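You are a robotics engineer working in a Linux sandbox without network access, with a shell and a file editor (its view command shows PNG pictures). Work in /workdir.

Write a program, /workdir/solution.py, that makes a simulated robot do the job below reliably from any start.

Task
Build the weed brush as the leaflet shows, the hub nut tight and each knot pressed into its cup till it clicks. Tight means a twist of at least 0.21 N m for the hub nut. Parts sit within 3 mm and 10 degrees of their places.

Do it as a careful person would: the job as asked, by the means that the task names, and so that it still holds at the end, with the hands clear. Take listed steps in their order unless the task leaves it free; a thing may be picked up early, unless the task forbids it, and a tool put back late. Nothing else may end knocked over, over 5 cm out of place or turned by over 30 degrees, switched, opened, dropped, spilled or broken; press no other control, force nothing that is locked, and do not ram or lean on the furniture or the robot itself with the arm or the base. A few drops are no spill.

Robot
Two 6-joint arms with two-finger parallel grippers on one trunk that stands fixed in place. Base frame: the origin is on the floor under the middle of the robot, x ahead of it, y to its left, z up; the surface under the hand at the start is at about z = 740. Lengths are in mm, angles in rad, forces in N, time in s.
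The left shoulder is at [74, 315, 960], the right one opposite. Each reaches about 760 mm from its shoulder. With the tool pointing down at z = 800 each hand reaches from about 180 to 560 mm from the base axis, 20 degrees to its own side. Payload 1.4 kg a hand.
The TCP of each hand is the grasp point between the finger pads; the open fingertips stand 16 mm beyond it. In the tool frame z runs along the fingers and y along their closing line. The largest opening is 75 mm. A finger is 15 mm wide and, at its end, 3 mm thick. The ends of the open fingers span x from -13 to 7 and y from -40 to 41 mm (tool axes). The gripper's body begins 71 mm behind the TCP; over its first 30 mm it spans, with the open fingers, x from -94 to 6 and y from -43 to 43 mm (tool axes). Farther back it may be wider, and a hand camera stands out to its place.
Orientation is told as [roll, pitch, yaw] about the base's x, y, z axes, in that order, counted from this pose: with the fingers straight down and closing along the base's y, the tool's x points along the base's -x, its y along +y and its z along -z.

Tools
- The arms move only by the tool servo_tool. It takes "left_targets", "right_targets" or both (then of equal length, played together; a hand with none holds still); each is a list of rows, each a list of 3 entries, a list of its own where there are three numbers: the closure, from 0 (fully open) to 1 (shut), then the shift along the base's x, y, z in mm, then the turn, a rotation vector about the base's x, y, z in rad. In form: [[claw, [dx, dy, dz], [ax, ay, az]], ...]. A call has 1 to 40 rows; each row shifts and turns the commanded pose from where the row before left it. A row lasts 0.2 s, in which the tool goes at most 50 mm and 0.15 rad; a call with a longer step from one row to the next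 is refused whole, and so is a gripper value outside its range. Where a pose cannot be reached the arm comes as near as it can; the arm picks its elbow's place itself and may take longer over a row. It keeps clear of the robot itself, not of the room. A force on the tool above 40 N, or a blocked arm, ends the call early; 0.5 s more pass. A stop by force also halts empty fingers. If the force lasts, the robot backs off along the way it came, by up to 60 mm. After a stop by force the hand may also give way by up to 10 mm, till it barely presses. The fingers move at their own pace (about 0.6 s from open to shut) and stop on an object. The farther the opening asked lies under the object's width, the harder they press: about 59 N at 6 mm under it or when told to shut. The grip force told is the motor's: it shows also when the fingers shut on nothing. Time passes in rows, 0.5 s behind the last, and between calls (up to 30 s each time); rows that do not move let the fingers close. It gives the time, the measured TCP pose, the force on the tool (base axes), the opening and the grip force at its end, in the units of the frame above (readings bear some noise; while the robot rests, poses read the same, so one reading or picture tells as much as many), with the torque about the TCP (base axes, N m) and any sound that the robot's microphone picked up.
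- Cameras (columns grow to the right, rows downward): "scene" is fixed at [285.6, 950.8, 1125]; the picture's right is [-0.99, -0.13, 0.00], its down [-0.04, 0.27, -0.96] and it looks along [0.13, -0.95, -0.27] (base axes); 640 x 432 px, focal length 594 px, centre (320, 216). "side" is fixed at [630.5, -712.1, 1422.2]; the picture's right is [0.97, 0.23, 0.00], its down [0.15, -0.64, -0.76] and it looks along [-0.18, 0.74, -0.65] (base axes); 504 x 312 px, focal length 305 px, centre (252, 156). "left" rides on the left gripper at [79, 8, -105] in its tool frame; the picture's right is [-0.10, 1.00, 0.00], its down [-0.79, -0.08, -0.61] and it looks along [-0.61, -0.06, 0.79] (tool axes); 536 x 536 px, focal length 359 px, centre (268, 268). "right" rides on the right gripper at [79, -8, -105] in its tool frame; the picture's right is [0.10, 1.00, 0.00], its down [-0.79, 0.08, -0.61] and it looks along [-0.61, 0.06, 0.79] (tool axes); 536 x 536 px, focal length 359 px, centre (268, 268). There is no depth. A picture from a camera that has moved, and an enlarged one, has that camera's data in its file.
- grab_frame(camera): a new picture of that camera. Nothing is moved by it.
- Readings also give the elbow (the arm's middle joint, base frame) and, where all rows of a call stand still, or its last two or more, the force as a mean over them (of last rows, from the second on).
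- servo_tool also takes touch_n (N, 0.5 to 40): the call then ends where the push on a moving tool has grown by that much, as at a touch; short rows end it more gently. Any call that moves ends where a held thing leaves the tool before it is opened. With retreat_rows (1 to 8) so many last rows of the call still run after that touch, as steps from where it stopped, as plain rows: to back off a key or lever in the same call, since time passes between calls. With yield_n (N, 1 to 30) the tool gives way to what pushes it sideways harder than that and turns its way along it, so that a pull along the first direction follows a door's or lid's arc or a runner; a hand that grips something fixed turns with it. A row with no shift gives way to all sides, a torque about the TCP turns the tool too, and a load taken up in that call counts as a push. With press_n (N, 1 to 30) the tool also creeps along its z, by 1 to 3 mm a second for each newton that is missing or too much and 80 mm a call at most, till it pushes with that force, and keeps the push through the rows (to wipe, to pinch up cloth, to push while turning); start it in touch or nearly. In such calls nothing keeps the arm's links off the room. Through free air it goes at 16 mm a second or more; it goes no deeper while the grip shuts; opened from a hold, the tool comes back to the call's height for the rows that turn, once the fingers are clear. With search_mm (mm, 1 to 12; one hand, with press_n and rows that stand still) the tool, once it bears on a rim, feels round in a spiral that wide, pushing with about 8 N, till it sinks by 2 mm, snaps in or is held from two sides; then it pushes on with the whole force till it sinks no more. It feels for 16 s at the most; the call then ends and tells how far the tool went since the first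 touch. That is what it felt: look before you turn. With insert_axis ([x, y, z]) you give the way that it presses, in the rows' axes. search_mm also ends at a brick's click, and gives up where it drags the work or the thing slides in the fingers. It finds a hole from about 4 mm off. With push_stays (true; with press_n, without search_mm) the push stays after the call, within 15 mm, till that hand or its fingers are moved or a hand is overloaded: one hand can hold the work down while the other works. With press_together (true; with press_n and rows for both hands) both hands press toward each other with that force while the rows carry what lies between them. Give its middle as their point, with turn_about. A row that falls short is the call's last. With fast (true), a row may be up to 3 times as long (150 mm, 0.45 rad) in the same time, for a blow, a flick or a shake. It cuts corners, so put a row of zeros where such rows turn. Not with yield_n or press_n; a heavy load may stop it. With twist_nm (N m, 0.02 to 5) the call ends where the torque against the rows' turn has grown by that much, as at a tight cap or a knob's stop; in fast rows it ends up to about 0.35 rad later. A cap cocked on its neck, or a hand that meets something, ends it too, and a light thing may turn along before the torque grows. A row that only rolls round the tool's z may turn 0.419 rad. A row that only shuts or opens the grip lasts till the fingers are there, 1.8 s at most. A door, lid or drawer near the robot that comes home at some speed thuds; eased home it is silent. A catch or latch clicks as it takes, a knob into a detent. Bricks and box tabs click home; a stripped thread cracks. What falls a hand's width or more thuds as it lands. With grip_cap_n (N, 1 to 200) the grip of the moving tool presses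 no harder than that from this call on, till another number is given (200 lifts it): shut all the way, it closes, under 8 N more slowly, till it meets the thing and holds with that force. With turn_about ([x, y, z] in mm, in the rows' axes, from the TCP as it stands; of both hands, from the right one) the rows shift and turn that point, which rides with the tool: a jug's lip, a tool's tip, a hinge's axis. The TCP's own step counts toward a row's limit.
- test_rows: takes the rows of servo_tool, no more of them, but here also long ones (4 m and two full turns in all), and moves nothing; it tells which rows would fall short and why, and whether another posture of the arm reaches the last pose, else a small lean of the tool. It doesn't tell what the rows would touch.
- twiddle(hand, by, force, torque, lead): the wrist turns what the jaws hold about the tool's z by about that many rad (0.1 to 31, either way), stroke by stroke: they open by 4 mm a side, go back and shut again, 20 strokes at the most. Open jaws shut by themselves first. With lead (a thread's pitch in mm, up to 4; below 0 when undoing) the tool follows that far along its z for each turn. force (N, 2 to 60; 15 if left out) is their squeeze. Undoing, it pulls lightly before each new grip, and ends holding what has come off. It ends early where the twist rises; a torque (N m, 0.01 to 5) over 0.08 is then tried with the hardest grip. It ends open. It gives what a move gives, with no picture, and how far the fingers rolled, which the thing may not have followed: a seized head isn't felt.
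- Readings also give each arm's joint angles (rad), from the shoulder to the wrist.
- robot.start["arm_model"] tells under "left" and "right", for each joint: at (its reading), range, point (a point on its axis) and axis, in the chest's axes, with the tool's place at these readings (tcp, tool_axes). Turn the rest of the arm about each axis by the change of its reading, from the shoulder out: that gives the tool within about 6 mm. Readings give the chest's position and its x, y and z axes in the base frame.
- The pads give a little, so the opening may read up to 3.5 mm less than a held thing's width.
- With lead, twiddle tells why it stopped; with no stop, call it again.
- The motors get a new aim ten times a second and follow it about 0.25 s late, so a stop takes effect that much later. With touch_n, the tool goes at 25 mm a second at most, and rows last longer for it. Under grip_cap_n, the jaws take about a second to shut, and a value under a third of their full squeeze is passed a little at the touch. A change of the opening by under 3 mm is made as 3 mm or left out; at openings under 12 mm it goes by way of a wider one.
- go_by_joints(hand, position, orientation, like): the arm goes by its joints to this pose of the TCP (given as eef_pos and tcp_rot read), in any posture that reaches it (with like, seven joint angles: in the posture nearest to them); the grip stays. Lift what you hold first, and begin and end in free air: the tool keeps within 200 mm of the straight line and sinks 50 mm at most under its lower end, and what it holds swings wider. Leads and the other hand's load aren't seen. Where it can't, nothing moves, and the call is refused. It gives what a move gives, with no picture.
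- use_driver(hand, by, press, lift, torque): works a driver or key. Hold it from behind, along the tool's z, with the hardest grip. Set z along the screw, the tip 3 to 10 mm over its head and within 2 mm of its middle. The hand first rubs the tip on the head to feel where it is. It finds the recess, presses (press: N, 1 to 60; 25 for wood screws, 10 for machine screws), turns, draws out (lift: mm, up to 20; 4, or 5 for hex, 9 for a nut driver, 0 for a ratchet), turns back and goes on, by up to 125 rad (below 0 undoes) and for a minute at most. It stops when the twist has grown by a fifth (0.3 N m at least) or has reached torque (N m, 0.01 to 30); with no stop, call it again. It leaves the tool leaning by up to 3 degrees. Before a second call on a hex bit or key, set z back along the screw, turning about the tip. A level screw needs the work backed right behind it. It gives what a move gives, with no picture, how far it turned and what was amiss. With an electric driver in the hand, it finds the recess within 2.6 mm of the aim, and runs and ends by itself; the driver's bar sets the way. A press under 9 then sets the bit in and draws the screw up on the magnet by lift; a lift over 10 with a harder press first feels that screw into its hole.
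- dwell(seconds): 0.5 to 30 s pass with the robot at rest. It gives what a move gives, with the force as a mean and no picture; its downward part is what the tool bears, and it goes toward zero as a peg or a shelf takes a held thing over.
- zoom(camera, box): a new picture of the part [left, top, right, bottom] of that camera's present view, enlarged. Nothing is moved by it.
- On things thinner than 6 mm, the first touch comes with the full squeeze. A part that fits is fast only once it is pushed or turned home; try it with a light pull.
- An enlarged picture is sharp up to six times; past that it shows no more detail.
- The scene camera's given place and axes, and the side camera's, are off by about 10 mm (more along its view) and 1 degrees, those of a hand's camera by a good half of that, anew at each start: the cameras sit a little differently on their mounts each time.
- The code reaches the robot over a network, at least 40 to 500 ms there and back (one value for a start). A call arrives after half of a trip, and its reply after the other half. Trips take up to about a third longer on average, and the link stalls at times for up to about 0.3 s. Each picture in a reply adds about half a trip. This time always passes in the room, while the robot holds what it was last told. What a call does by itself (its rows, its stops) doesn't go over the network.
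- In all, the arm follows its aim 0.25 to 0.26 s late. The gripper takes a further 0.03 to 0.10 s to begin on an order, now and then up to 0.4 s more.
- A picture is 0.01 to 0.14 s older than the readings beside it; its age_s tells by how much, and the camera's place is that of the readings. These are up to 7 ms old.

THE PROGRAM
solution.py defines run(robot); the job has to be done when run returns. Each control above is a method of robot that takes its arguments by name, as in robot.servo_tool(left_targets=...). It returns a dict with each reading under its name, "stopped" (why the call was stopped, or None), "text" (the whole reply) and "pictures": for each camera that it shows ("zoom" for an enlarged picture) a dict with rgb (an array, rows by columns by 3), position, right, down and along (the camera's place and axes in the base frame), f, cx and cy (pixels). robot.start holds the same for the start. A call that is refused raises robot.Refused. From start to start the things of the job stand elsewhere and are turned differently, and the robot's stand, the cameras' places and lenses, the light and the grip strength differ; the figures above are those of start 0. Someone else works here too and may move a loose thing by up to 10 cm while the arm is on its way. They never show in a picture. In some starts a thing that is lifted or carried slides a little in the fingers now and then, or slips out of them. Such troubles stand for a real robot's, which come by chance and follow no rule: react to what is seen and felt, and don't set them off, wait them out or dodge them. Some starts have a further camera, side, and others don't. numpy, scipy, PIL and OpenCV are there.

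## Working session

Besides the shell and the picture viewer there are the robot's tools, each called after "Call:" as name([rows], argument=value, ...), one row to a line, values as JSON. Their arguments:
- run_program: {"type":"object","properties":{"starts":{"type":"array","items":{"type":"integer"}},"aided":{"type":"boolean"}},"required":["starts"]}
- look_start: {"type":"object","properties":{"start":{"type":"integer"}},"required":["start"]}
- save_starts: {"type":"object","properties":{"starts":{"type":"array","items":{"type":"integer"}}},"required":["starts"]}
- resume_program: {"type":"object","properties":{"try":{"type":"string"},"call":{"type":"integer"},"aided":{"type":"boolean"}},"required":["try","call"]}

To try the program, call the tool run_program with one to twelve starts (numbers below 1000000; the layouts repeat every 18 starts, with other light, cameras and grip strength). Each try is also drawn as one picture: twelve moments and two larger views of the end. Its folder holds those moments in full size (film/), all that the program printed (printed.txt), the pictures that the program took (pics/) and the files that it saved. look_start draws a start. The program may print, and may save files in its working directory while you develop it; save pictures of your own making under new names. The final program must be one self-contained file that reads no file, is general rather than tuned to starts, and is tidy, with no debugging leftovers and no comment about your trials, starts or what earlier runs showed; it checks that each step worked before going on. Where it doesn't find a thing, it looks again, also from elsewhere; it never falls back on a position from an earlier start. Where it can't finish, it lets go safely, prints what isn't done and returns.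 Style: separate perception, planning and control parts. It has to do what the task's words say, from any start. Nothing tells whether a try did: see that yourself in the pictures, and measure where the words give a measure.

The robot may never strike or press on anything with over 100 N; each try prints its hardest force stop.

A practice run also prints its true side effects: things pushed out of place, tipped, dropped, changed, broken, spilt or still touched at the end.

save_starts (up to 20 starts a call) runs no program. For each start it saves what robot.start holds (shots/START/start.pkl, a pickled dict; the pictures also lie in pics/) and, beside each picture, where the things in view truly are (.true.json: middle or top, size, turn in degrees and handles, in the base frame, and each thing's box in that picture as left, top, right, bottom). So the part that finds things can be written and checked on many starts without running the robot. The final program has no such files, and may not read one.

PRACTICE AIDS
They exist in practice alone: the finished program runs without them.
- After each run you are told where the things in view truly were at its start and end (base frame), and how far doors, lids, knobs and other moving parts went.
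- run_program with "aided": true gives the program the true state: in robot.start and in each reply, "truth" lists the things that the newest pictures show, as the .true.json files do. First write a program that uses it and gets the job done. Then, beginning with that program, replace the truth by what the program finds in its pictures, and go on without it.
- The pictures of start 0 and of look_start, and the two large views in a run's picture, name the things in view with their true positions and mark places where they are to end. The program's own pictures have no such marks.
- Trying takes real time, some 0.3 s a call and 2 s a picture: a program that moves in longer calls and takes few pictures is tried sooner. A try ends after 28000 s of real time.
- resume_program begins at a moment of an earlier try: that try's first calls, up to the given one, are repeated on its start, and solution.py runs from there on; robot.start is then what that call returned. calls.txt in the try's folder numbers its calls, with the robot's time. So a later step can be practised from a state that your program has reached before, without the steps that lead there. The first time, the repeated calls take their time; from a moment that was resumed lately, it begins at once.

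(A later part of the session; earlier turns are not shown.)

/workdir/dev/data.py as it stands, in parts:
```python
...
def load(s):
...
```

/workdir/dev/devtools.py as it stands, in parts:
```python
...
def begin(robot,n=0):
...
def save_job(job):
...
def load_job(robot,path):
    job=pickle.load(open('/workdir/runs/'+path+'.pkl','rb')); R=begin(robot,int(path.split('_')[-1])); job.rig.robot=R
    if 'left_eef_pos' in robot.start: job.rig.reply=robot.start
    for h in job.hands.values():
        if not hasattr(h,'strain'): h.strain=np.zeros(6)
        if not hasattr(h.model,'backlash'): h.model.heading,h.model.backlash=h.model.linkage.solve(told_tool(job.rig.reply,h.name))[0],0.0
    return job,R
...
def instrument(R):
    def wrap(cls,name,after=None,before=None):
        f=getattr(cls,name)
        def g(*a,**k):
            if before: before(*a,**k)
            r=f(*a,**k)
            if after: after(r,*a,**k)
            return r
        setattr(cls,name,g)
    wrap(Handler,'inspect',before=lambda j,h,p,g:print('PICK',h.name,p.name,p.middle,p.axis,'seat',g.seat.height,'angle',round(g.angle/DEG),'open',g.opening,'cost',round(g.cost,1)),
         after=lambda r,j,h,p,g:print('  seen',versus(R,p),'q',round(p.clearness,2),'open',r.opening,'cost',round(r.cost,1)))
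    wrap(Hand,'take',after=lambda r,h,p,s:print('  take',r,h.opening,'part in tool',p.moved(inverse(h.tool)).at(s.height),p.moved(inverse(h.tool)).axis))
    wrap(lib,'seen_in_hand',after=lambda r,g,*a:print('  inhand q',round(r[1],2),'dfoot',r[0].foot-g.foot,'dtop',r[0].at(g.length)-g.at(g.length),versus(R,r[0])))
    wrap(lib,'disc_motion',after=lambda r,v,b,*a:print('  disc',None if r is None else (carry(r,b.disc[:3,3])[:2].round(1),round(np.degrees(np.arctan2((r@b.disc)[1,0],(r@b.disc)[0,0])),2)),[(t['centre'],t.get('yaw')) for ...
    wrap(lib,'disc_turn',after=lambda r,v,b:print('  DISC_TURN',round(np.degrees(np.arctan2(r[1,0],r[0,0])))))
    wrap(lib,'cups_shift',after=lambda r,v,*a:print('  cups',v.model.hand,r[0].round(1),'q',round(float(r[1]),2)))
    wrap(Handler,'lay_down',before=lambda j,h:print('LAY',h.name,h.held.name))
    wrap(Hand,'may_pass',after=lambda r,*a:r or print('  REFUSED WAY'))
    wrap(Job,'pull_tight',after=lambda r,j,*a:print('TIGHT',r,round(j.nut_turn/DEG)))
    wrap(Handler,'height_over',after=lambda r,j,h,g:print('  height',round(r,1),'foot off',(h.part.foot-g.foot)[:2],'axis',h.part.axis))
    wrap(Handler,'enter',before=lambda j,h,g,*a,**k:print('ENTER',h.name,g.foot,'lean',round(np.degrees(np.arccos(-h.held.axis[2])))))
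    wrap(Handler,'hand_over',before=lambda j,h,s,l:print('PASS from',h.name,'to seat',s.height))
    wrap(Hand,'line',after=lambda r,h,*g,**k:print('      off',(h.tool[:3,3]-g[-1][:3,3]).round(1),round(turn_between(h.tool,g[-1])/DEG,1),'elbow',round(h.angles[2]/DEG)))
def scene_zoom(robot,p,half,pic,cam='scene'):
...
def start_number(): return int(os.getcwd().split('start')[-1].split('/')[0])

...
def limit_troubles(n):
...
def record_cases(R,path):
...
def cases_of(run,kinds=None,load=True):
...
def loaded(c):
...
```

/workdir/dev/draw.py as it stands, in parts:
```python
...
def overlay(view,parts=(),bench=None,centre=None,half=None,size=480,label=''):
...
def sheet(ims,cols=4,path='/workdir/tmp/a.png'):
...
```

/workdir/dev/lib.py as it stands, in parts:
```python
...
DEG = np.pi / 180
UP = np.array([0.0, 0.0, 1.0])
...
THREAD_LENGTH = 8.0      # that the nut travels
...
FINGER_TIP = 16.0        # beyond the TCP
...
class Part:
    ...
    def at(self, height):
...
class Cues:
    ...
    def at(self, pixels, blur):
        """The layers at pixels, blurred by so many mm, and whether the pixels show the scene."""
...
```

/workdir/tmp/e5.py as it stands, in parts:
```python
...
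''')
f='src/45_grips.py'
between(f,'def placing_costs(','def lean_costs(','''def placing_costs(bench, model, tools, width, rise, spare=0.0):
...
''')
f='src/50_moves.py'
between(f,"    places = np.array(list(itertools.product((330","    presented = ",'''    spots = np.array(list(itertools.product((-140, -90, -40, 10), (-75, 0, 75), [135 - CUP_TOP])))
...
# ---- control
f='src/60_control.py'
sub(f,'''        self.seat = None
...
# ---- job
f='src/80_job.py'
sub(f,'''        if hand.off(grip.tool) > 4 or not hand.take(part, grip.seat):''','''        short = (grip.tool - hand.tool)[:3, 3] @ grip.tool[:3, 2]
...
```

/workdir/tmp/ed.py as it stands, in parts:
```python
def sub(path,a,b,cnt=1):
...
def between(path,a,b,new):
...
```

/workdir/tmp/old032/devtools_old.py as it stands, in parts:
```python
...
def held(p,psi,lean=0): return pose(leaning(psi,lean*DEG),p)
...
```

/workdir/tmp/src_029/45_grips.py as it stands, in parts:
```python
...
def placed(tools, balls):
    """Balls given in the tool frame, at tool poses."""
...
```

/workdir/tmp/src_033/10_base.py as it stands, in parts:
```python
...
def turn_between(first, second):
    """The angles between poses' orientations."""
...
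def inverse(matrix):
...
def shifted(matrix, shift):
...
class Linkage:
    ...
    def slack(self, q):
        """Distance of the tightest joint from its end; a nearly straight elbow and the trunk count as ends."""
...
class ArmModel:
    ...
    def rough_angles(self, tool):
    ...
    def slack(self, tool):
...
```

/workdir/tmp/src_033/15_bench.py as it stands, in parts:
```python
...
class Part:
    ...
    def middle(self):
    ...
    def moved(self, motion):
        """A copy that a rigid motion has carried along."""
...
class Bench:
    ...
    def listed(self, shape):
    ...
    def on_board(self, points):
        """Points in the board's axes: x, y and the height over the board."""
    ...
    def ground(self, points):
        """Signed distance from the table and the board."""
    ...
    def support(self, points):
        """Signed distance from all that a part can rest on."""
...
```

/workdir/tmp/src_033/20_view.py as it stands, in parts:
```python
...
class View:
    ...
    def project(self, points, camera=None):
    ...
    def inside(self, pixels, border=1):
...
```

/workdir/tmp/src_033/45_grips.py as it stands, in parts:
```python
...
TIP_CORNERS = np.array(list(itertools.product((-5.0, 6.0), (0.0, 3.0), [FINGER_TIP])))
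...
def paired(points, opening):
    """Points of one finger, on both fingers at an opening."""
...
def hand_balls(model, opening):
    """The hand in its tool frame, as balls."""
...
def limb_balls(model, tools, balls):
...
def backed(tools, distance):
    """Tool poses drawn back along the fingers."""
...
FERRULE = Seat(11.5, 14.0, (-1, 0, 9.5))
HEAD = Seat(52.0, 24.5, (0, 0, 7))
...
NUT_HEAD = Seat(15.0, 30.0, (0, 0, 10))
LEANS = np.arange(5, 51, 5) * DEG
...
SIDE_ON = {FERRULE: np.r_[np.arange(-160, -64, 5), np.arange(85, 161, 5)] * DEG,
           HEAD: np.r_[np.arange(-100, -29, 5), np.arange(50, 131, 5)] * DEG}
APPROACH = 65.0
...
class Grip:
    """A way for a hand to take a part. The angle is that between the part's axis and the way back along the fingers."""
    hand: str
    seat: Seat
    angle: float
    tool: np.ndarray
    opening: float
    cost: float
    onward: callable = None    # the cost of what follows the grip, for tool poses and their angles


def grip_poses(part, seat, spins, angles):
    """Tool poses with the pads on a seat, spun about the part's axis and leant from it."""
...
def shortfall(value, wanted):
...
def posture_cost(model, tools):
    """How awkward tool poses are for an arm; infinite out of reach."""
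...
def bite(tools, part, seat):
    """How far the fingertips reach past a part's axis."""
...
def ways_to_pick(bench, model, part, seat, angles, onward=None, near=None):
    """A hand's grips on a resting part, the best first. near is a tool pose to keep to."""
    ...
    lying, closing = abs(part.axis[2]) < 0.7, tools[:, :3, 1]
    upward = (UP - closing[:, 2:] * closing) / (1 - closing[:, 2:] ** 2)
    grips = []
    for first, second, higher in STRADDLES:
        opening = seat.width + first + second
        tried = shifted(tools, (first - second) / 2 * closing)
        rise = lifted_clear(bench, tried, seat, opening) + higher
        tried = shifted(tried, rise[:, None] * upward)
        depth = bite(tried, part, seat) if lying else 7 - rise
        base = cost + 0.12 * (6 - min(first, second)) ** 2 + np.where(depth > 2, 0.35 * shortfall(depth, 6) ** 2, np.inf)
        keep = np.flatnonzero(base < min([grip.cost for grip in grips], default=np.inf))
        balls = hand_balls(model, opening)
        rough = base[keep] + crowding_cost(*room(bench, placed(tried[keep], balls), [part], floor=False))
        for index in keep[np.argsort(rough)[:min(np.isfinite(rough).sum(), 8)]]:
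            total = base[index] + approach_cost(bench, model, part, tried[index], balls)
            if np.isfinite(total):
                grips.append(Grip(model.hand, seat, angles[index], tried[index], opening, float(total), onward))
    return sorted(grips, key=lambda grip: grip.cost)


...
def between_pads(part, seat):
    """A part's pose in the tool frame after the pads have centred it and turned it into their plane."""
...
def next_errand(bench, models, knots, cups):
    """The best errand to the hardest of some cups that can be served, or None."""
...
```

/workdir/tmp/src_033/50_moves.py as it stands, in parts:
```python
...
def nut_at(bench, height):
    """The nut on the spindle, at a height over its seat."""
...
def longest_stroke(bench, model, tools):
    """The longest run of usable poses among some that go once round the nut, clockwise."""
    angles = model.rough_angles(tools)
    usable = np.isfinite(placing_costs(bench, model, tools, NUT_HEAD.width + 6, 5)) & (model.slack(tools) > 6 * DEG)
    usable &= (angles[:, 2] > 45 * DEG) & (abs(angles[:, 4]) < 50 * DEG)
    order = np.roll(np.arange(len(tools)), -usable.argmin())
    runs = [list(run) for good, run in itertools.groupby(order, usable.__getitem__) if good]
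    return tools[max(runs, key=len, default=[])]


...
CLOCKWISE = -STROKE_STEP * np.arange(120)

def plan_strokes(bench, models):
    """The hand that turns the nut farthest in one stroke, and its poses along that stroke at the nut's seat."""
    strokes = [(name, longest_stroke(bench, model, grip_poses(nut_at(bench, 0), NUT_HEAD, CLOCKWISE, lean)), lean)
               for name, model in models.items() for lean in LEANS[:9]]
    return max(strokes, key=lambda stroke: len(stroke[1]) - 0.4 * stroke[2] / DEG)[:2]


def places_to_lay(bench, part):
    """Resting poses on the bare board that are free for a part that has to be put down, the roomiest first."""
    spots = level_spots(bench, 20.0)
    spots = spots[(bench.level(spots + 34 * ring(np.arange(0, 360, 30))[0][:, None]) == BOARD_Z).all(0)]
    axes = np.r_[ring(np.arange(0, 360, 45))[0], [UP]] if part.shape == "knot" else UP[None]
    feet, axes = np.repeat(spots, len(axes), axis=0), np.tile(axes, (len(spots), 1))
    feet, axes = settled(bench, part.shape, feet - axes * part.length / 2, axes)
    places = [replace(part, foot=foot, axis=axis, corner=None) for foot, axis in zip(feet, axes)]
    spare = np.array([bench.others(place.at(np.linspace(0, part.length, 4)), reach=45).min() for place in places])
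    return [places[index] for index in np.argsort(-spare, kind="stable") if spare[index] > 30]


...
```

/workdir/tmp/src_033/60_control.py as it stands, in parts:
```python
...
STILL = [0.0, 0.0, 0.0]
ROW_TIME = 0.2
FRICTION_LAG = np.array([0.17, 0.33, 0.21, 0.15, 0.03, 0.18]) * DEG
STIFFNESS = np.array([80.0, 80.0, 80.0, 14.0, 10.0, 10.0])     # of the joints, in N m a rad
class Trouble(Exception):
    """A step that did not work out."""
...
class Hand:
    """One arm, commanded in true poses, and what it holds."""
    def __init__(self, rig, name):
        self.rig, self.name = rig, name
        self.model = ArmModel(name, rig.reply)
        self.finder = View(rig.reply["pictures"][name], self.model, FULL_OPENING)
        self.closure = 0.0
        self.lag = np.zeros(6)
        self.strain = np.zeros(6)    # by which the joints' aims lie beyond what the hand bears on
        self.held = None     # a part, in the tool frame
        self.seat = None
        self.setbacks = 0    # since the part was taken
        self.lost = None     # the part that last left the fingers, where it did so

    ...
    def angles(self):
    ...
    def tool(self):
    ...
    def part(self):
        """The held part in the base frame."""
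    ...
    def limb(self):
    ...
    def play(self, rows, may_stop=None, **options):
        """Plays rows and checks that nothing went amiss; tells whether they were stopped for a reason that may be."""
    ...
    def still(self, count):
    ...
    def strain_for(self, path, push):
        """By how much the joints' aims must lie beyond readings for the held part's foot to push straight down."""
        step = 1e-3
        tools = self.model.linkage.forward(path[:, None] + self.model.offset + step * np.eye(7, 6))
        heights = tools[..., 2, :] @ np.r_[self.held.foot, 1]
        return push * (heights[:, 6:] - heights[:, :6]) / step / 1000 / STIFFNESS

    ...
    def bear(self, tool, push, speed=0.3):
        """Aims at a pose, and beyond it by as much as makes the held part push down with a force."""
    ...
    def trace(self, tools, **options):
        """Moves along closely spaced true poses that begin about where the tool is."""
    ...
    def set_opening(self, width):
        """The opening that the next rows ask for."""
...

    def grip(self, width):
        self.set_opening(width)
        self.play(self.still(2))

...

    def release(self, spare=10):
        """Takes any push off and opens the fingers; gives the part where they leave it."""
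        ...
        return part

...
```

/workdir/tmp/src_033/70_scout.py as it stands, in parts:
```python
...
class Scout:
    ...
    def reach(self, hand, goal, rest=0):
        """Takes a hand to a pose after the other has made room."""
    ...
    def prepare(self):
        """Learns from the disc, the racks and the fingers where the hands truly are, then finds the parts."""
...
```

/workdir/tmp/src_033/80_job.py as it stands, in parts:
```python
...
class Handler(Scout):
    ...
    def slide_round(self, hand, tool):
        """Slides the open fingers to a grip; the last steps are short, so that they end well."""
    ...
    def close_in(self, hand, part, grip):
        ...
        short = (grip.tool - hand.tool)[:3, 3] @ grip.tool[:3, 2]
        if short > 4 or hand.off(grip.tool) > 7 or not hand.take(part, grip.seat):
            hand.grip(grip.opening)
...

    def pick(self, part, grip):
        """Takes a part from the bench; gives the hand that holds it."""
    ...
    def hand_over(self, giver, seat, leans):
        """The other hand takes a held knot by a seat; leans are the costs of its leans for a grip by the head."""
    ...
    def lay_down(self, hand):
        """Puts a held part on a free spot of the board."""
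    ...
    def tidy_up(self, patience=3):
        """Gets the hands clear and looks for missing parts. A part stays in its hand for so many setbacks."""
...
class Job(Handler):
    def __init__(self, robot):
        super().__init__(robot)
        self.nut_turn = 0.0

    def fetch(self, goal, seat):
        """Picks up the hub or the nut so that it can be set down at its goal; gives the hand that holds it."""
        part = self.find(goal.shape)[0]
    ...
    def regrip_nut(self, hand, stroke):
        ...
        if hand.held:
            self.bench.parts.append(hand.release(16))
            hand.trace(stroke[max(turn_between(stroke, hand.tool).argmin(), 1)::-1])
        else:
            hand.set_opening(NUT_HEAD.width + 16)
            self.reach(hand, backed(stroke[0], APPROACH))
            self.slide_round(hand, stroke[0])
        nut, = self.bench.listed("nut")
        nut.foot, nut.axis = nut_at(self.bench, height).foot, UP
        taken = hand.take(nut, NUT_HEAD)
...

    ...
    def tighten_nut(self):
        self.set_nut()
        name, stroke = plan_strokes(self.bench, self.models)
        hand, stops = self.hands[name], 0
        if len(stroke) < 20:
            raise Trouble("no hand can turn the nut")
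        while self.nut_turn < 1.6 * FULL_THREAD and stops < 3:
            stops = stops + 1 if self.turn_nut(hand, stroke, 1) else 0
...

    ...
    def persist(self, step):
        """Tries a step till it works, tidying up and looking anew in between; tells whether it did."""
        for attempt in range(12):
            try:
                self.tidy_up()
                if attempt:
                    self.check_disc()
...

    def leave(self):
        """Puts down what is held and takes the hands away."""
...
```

```bash
cd /workdir; cat dev/draw.py; cat > tmp/t1.py <<'E'
import sys; sys.path.insert(0,'/workdir/dev')
from draw import *
for c in cases_of('033_start106',['review'],load=False):
    if c['n']>800:
        print(c['n'],len(c['views']),[(p.middle.round(1),p.axis.round(2),round(p.clearness,2)) for p in c['bench'].parts if not p.fitted],[(t['centre'],t.get('tilt'),t.get('yaw')) for t in c['truth'] if t['centre'][0]>700])
E
./py tmp/t1.py
```

```text
from replay import *
from PIL import Image
def overlay(view,parts=(),bench=None,centre=None,half=None,size=480,label=''):
    "crop round centre (half in mm) with outlines"
    if centre is None: u,h=view.size/2,view.size[0]/2
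    else: u,h=view.project(centre),half*view.scale_at(centre)
    k=size/(2*h); M=np.array([[k,0,size/2-k*u[0]],[0,k,size/2-k*u[1]]])
    im=cv2.warpAffine(view.rgb,M,(size,size),flags=cv2.INTER_CUBIC)
    def dots(pts,c):
        for p in view.project(pts)@M[:,:2].T+M[:,2]:
            if abs(p).max()<5000: cv2.circle(im,tuple(np.round(p*16).astype(int).tolist()),14,c,-1,cv2.LINE_AA,4)
    R=ring(np.arange(0,360,15))[0]
    for p,c in parts:
        for h_ in OUTLINES[p.shape]: dots(p.at(h_[0])+h_[1]*R[:,:2]@np.array(across(p.axis)),c)
    if bench:
        for m in carry(bench.disc,CUPS): dots(np.r_[m+CUP_RADIUS*R,m+7.5*R[::2]],(0,255,255))
    cv2.putText(im,label,(4,16),0,0.5,(255,255,0),1)
    return im
def sheet(ims,cols=4,path='/workdir/tmp/a.png'):
    ims=list(ims)
    while len(ims)%cols: ims.append(ims[0]*0)
    Image.fromarray(np.concatenate([np.concatenate(ims[i:i+cols],1) for i in range(0,len(ims),cols)])).save(path)
def true_of(c,p,reach=25):
    L=[t for t in c['truth'] or [] if t['name'].endswith(p.shape)]
    if L:
        t=min(L,key=lambda t:np.linalg.norm(t['centre']-p.middle))
        if np.linalg.norm(t['centre']-p.middle)<reach: return t
807 2 [(array([ 794.7, -309.2,  758.8]), array([0.38, 0.92, 0.09]), 0.7), (array([ 774.5, -148.9,  758.8]), array([-0.92, -0.37,  0.09]), 0.86), (array([456.9, 149.9, 758.8]), array([-0.53, -0.84,  0.09]), 0.81)] []
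821 2 [(array([ 793.9, -310.6,  758.8]), array([0.39, 0.92, 0.09]), 0.85), (array([ 774.5, -148.9,  758.8]), array([-0.92, -0.37,  0.09]), 0.86), (array([456.9, 149.9, 758.8]), array([-0.53, -0.84,  0.09]), 0.81)] []
871 18 [(array([ 793.9, -310.6,  758.8]), array([0.39, 0.92, 0.09]), 0.85), (array([ 773.7, -149.5,  758.8]), array([-0.93, -0.37,  0.09]), 0.8), (array([456.9, 149.9, 758.8]), array([-0.53, -0.84,  0.09]), 0.81)] []
875 2 [(array([ 800.1, -310.5,  758.8]), array([0.32, 0.94, 0.09]), 0.82)] []
889 2 [(array([ 797.9, -311.5,  758.8]), array([0.27, 0.96, 0.09]), 0.97)] []
895 3 [] []
939 18 [(array([ 860.3, -344. ,  749.8]), array([0.7 , 0.71, 0.09]), 0.56)] []
982 17 [(array([ 860. , -344. ,  749.8]), array([0.69, 0.71, 0.09]), 0.61)] []
1027 18 [(array([ 860.3, -343.5,  749.8]), array([0.7 , 0.71, 0.09]), 0.54), (array([ 845.6, -339.8,  758.8]), array([0.64, 0.76, 0.09]), 0.49)] []
```

View /workdir/runs/033_start106/film.png

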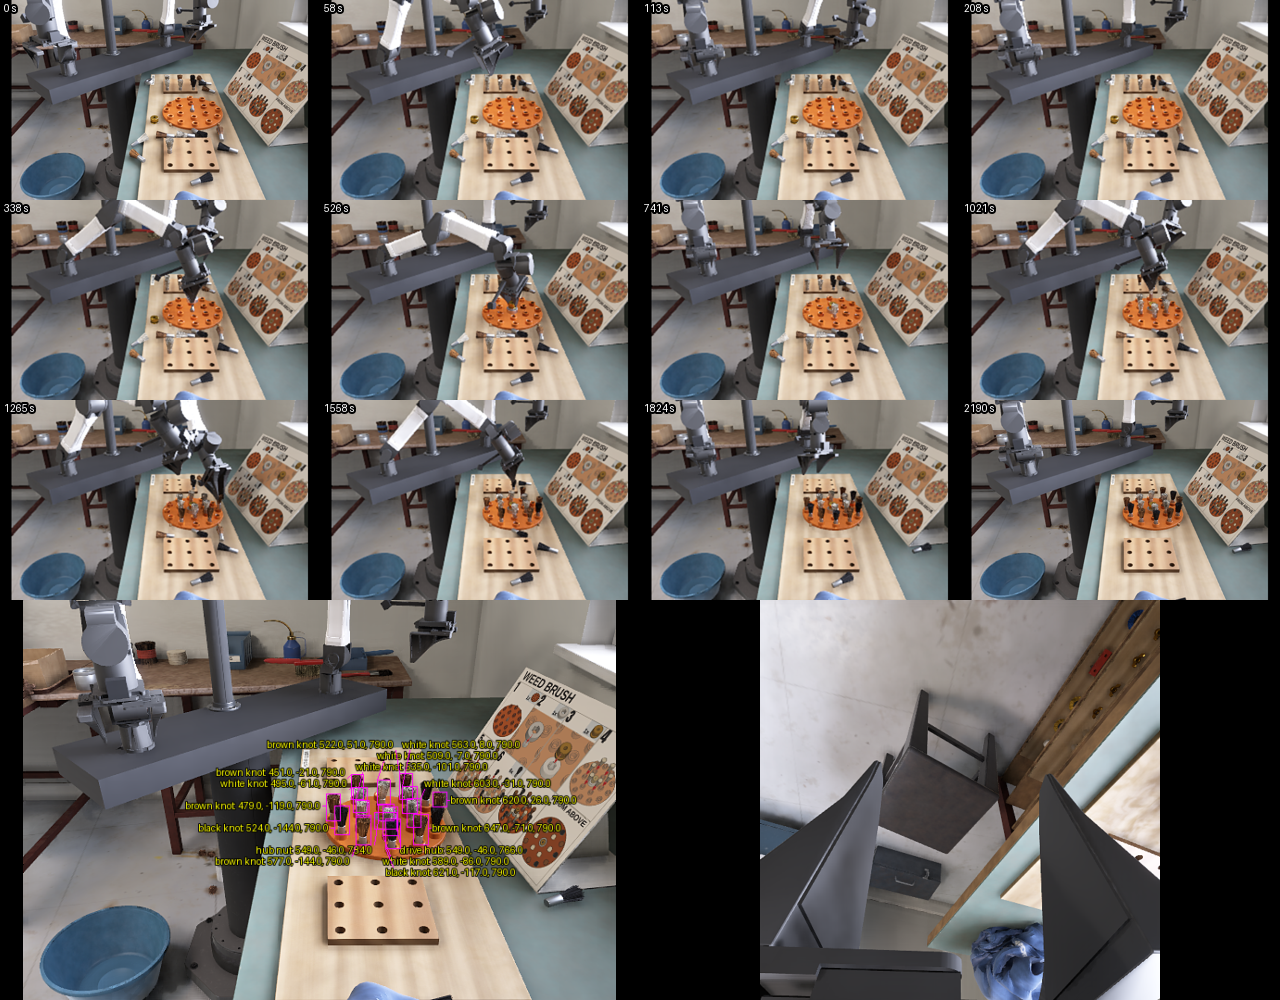

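```bash
cd /workdir; cat > tmp/t1.py <<'E'
import sys; sys.path.insert(0,'/workdir/dev')
from draw import *
ims=[]
for c in cases_of('033_start106',['review'],load=False):
    if c['n'] in (807,821,875,889):
        loaded(c); ps=[p for p in c['bench'].parts if not p.fitted]
        p=min(ps,key=lambda p:np.linalg.norm(p.middle-c['views'][-1].eye))
        ims+=[overlay(v,[(p,(0,255,0))],centre=p.middle,half=75,size=380,label=str(v.call)) for v in c['views']]
    if c['n']==871:
        loaded(c); x=np.array([774,-150,758.])
        vs=[v for v in c['views'] if v.inside(v.project(x),5)]
        ims+=[overlay(v,[],centre=x,half=100,size=380,label=str(v.call)) for v in vs[-4:]]
sheet(ims,4,'/workdir/tmp/b.png')
E
./py tmp/t1.py
```

```text
(no output)
```

View /workdir/tmp/b.png

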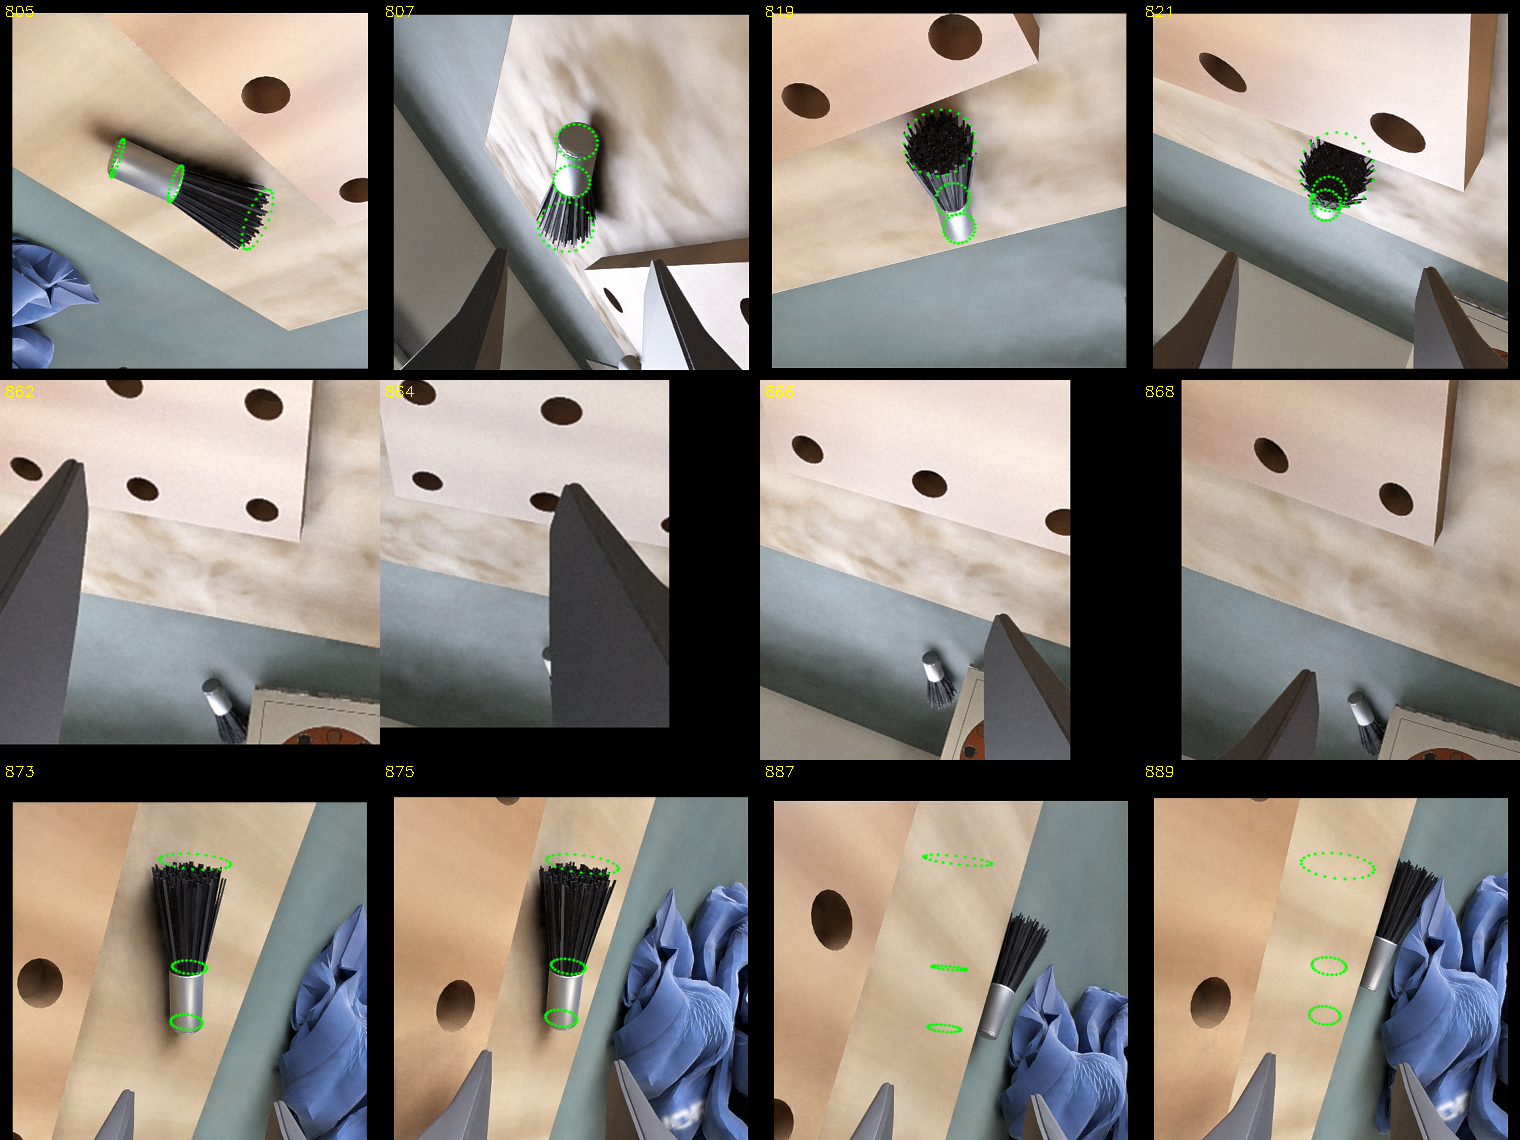

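```bash
cd /workdir; cat > tmp/e1.py <<'E'
import sys; sys.path.insert(0,'tmp')
from ed import *
sub('src/45_grips.py','''    onward: callable = None    # the cost of what follows the grip, for tool poses and their angles
''','''    onward: callable = None    # the cost of what follows the grip, for tool poses and their angles
    scant: bool = False        # the fingertips hardly get past the part's middle
''')
sub('src/45_grips.py','''        depth = bite(tried, part, seat) if lying else 7 - rise
        base = cost + 0.12 * (6 - min(first, second)) ** 2 + np.where(depth > 2, 0.35 * shortfall(depth, 6) ** 2, np.inf)
''','''        depth = bite(shifted(tools, (tried - tools)[:, 2, 3:] * upward), part, seat) if lying else 7 - rise
        base = cost + 0.12 * (6 - min(first, second)) ** 2 + np.where(depth > -3, 0.35 * shortfall(depth, 6) ** 2, np.inf)
''')
sub('src/45_grips.py','''                grips.append(Grip(model.hand, seat, angles[index], tried[index], opening, float(total), onward))
''','''                scant = lying and depth[index] < 4 + 8 * abs(closing[index, 2])
                grips.append(Grip(model.hand, seat, angles[index], tried[index], opening, float(total), onward, scant))
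''')
sub('src/60_control.py','''        """By how much the joints' aims must lie beyond readings for the held part's foot to push straight down."""''',
'''        """By how much the joints' aims must lie beyond readings for the held part or the fingertips to push down."""''')
sub('src/60_control.py','np.r_[self.held.foot, 1]','np.r_[self.held.foot if self.held else FINGER_TIP * UP, 1]')
between('src/60_control.py','    def grip(self, width):','    def release(self','''    def grip(self, width, squeeze=None):
        """Moves the fingers, with their full force or with a squeeze in N."""
        options = {"grip_cap_n": squeeze or 200} if squeeze or self.squeeze else {}
        self.squeeze = squeeze
        self.set_opening(width)
        self.play(self.still(8 if squeeze else 2), **options)

    def take(self, part, seat, gently=False):
        """Shuts the fingers on a part, gently with their tips on the ground; tells whether they hold it by that seat."""
        if gently:
            self.bear(self.tool, TIP_PUSH)
            self.grip(0, SQUEEZES[0])
        self.grip(0, SQUEEZES[1] if gently else None)
        if not -4 < self.opening - seat.width < 1.5:
            return False
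        self.held, self.seat, self.setbacks = between_pads(part.moved(inverse(self.tool)), seat), seat, 0
        return True

''')
sub('src/60_control.py','''        self.closure = 0.0
''','''        self.closure, self.squeeze = 0.0, None
''')
sub('src/60_control.py','''ROW_TIME = 0.2
''','''TIP_PUSH = 2.5
SQUEEZES = (5, 15)
''')
sub('src/80_job.py','not hand.take(part, grip.seat):','not hand.take(part, grip.seat, grip.scant):')
sub('dev/devtools.py',"after=lambda r,h,p,s:print('  take',r,","after=lambda r,h,p,s,*a:print('  take',r,*a,")
sub('dev/devtools.py',"        if not hasattr(h,'strain')","        if not hasattr(h,'squeeze'): h.squeeze=None\n        if not hasattr(h,'strain')")
# nut strokes
between('src/50_moves.py','def plan_strokes(bench, models):','def places_to_lay','''def plan_strokes(bench, models):
    """Hands that can turn the nut, each with its poses along a stroke at the nut's seat; the longest strokes first."""
    strokes = [(name, longest_stroke(bench, model, grip_poses(nut_at(bench, 0), NUT_HEAD, CLOCKWISE, lean)), lean)
               for name, model in models.items() for lean in LEANS[:9]]
    strokes.sort(key=lambda stroke: 0.4 * stroke[2] / DEG - len(stroke[1]))
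    return [(name, stroke) for name, stroke, _ in strokes if len(stroke) >= 20]


''')
sub('src/50_moves.py','''    usable &= (angles[:, 2] > 45 * DEG) & (abs(angles[:, 4]) < 50 * DEG)
''','''    usable &= (angles[:, 2] > 45 * DEG) & (abs(angles[:, 4]) < 50 * DEG)
    usable &= model.slack(shifted(backed(tools, APPROACH), THREAD_LENGTH * UP)) > 4 * DEG
''')
sub('src/80_job.py','''        name, stroke = plan_strokes(self.bench, self.models)
        hand, stops = self.hands[name], 0
        if len(stroke) < 20:
            raise Trouble("no hand can turn the nut")
''','''        strokes = plan_strokes(self.bench, self.models)
        if not strokes:
            raise Trouble("no hand can turn the nut")
        name, stroke = strokes[self.attempt % len(strokes)]
        hand, stops = self.hands[name], 0
''')
sub('src/80_job.py','''        self.nut_turn = 0.0

    def fetch''','''        self.nut_turn = 0.0
        self.attempt = 0         # at the present step

    def fetch''')
sub('src/80_job.py','''        for attempt in range(12):
            try:
''','''        for attempt in range(12):
            self.attempt = attempt
            try:
''')
E
python3 tmp/e1.py; grep -n "ROW_TIME\|^FINGER_TIP" src/*.py; python3 build.py; cat > tmp/t1.py <<'E'
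import sys; sys.path.insert(0,'/workdir/dev')
from devtools import *
run='033_start106'
job=pickle.load(open(f'runs/{run}/job_77.pkl','rb')); b=job.bench; m=job.models['right']; L=m.linkage
for p in job.bench.listed('knot'):
  if p.middle[0]>700:
    print(p.middle,p.axis,np.round(b.on_board(p.middle)))
    for seat in (FERRULE,HEAD):
        G=ways_to_pick(b,m,p,seat,SIDE_ON[seat],end_on_cost)
        for g in G[:3]:
            t=g.tool; balls=hand_balls(m,g.opening); limb=limb_balls(m,t,balls); d=b.support(limb[:,:3])-limb[:,3]
            print('  ',seat.height,g.scant,'ang',round(g.angle/DEG),'open',g.opening,'cost',round(g.cost,1),'bite',bite(t[None],p,seat).round(1),'lean',round(np.degrees(np.arccos(-t[2,2]))),'closing z',t[2,1].round(2),'q',(m.rough_angles(t)/DEG).round(),'post',posture_cost(m,t).round(1),'tips',b.ground(placed(t,np.c_[paired(TIP_CORNERS,g.opening),np.zeros(8)])[:,:3]).min().round(1),'cam',d[-13:-5].min().round(1),'seat in tool',p.moved(inverse(t)).at(seat.height).round(1))
for f in sorted(glob.glob('runs/033_*/job_77.pkl')):
    job=pickle.load(open(f,'rb')); print(f[5:17],[(n[0],len(s),round(np.degrees(np.arccos(-s[0,2,2])))) for n,s in plan_strokes(job.bench,job.models)[:5]])
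E
./py tmp/t1.py
```

```text
src/10_base.py:63:FINGER_TIP = 16.0        # beyond the TCP
[ 794.71 -309.62  758.75] [0.38 0.92 0.09] [ -13. -361.   10.]
   11.5 True ang 135 open 19.0 cost 24.6 bite [0.4] lean 64 closing z -0.7 q [ -8.  81.  44.  -5. -38. -72.] post 3.3 tips -1.0 cam 6.8 seat in tool [ 6.3  0.  15.1]
   11.5 True ang 130 open 19.0 cost 25.3 bite [2.7] lean 61 closing z -0.7 q [ -7.  81.  42.  -2. -32. -72.] post 3.5 tips -1.0 cam 16.3 seat in tool [ 4.   2.5 14.1]
   11.5 True ang 135 open 19.0 cost 26.2 bite [2.8] lean 64 closing z -0.7 q [ -8.  83.  41.  -3. -38. -72.] post 4.1 tips -1.0 cam 6.8 seat in tool [ 4.3  2.5 13.6]
[715.33 -97.99 758.75] [-0.66  0.75  0.09] [  81. -156.   10.]
   11.5 True ang -65 open 19.0 cost 13.3 bite [1.6] lean 43 closing z 0.64 q [12. 75. 45. 15.  1. 72.] post 2.3 tips -0.8 cam 34.0 seat in tool [ 1.3 -0.  16.4]
   11.5 True ang -65 open 21.0 cost 14.7 bite [2.6] lean 43 closing z 0.64 q [13. 76. 43. 15.  1. 72.] post 2.7 tips -1.2 cam 35.0 seat in tool [ 1.  -1.5 15.5]
   11.5 True ang 85 open 19.0 cost 14.9 bite [1.3] lean 40 closing z -0.64 q [  15.   75.   45.   21.  -17. -107.] post 2.7 tips -0.8 cam 83.7 seat in tool [-0.8 -0.  15.1]
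   52.0 True ang -45 open 32.5 cost 7.3 bite [3.7] lean 48 closing z 0.5 q [23. 74. 44. 21. 29. 76.] post 3.0 tips -1.2 cam 9.5 seat in tool [ 4.4 -0.  12.4]
   52.0 True ang -50 open 32.5 cost 7.6 bite [3.8] lean 44 closing z 0.5 q [21. 75. 42. 23. 23. 75.] post 3.4 tips -1.2 cam 19.3 seat in tool [ 3.9 -0.  12.8]
   52.0 True ang -55 open 32.5 cost 7.9 bite [2.4] lean 44 closing z 0.57 q [20. 70. 53. 14. 16. 75.] post 1.0 tips -1.2 cam 27.5 seat in tool [ 4.1  0.  14.4]
[ 774.19 -149.73  758.75] [-0.93 -0.37  0.09] [  86. -234.   10.]
   52.0 True ang -35 open 31.5 cost 15.9 bite [4.3] lean 55 closing z -0.5 q [ 16.  81.  37.   5.  11. -28.] post 4.6 tips -0.9 cam 5.1 seat in tool [ 4.4  1.5 10.8]
   52.0 True ang -35 open 31.5 cost 16.0 bite [5.3] lean 54 closing z -0.42 q [ 15.  81.  34.   8.   8. -24.] post 6.1 tips -0.7 cam 3.7 seat in tool [ 3.6  1.5 10.1]
   52.0 True ang -35 open 36.5 cost 16.1 bite [4.] lean 54 closing z -0.42 q [ 15.  81.  35.   8.   8. -24.] post 5.9 tips -1.2 cam 5.0 seat in tool [ 4.6  0.  11. ]
033_start101 [('l', 67, 10), ('l', 62, 15), ('l', 60, 20), ('r', 58, 15), ('r', 54, 10)]
033_start102 [('l', 48, 25), ('l', 49, 30), ('l', 51, 35), ('l', 43, 20), ('l', 51, 40)]
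033_start103 [('l', 50, 25), ('l', 51, 30), ('l', 46, 20), ('l', 51, 35), ('l', 52, 40)]
033_start104 [('l', 76, 5), ('l', 76, 10), ('l', 74, 15), ('l', 68, 20), ('l', 64, 25)]
033_start105 [('l', 76, 5), ('l', 76, 10), ('l', 69, 15), ('l', 65, 20), ('l', 62, 25)]
033_start106 [('r', 45, 30), ('r', 47, 35), ('r', 48, 40), ('r', 40, 25), ('r', 48, 45)]
033_start107 [('r', 77, 5), ('r', 76, 10), ('l', 73, 10), ('r', 74, 15), ('r', 72, 20)]
033_start95/ [('r', 74, 10), ('l', 70, 10), ('r', 66, 15), ('l', 62, 15), ('r', 62, 20)]
033_start97/ [('l', 50, 20), ('l', 52, 25), ('l', 52, 30), ('l', 52, 35), ('l', 43, 15)]
033_start98/ [('l', 76, 5), ('l', 75, 10), ('l', 66, 15), ('l', 63, 20), ('l', 61, 25)]
```

```bash
cd /workdir; cat > tmp/e1.py <<'E'
import sys; sys.path.insert(0,'tmp')
from ed import *
sub('src/50_moves.py','''    usable &= model.slack(shifted(backed(tools, APPROACH), THREAD_LENGTH * UP)) > 4 * DEG
''','')
sub('src/50_moves.py','''    return [(name, stroke) for name, stroke, _ in strokes if len(stroke) >= 20]
''','''    return [(name, stroke) for name, stroke, _ in strokes
            if len(stroke) >= 20 and models[name].slack(backed(stroke, APPROACH + THREAD_LENGTH)).max() > 5 * DEG]
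''')
sub('src/80_job.py','''            self.bench.parts.append(hand.release(16))
            hand.trace(stroke[max(turn_between(stroke, hand.tool).argmin(), 1)::-1])
        else:
            hand.set_opening(NUT_HEAD.width + 16)
            self.reach(hand, backed(stroke[0], APPROACH))
            self.slide_round(hand, stroke[0])
''','''            self.bench.parts.append(hand.release(16))
        else:
            entry = stroke[posture_cost(hand.model, backed(stroke, APPROACH)).argmin()]
            hand.set_opening(NUT_HEAD.width + 16)
            self.reach(hand, backed(entry, APPROACH))
            self.slide_round(hand, entry)
        hand.trace(stroke[max(turn_between(stroke, hand.tool).argmin(), 1)::-1])
''')
E
python3 tmp/e1.py; python3 build.py; ./py tmp/t1.py | tail -10
cat > solution.py <<'E'
import sys; sys.path.insert(0,'/workdir/dev')
from devtools import *
def run(robot):
    try:
        R=begin(robot); job=Job(R); instrument(R); record_cases(R,'cases.pkl'); limit_troubles(10)
        k=(start_number()//18)%6
        lib.TIP_PUSH,lib.SQUEEZES=[(2.5,(5,15)),(2.5,(7,12)),(4,(5,15)),(1.5,(3,10)),(2.5,(5,15)),(4,(7,25))][k]; print('VARIANT',lib.TIP_PUSH,lib.SQUEEZES)
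        job.prepare(); job.step=0; save_job(job); pic=robot.start['pictures']['scene']
        grip=Hand.grip
        def shot(h,w,squeeze=None):
            if squeeze==lib.SQUEEZES[0]: scene_zoom(R,h.tool[:3,3],45,pic)
            grip(h,w,squeeze)
            if squeeze: scene_zoom(R,h.tool[:3,3],45,pic)
        Hand.grip=shot
        for p in sorted([p for p in job.bench.listed('knot') if p.middle[0]>700],key=lambda p:-p.middle[0]):
            for attempt in range(2):
                try:
                    job.tidy_up()
                    e=next_errand(job.bench,job.models,[p],[0,1,2,3,4,5]) if p in job.bench.parts else None
                    if not e: print('NO ERRAND'); break
                    h=job.pick(e.knot,e.grip); scene_zoom(R,h.tool[:3,3],45,pic)
                    job.hand_over(h,e.passes[0],e.leans); print('GOT',p.middle,attempt)
                    job.lay_down(job.holder); break
                except Trouble as t: print('Trouble',t)
        job.leave()
    except Exception: traceback.print_exc(file=sys.stdout)
E
```

```text
033_start101 [('r', 76, 10), ('l', 75, 10), ('l', 73, 15), ('l', 73, 20), ('r', 68, 15)]
033_start102 [('l', 49, 25), ('l', 51, 30), ('l', 51, 35), ('l', 43, 20), ('l', 51, 40)]
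033_start103 [('l', 50, 25), ('l', 52, 30), ('l', 47, 20), ('l', 52, 35), ('l', 53, 40)]
033_start104 [('l', 76, 5), ('l', 76, 10), ('l', 74, 15), ('l', 72, 20), ('l', 70, 25)]
033_start105 [('l', 76, 5), ('l', 76, 10), ('r', 75, 10), ('l', 74, 15), ('l', 72, 20)]
033_start106 [('r', 45, 30), ('r', 47, 35), ('r', 48, 40), ('r', 49, 45), ('r', 40, 25)]
033_start107 [('r', 77, 5), ('r', 76, 10), ('l', 75, 10), ('l', 74, 15), ('r', 74, 15)]
033_start95/ [('l', 75, 10), ('r', 75, 10), ('l', 74, 15), ('r', 74, 15), ('r', 73, 20)]
033_start97/ [('l', 52, 20), ('l', 54, 25), ('l', 54, 30), ('l', 54, 35), ('l', 44, 15)]
033_start98/ [('l', 76, 5), ('l', 76, 10), ('r', 75, 10), ('l', 74, 15), ('l', 72, 20)]
```

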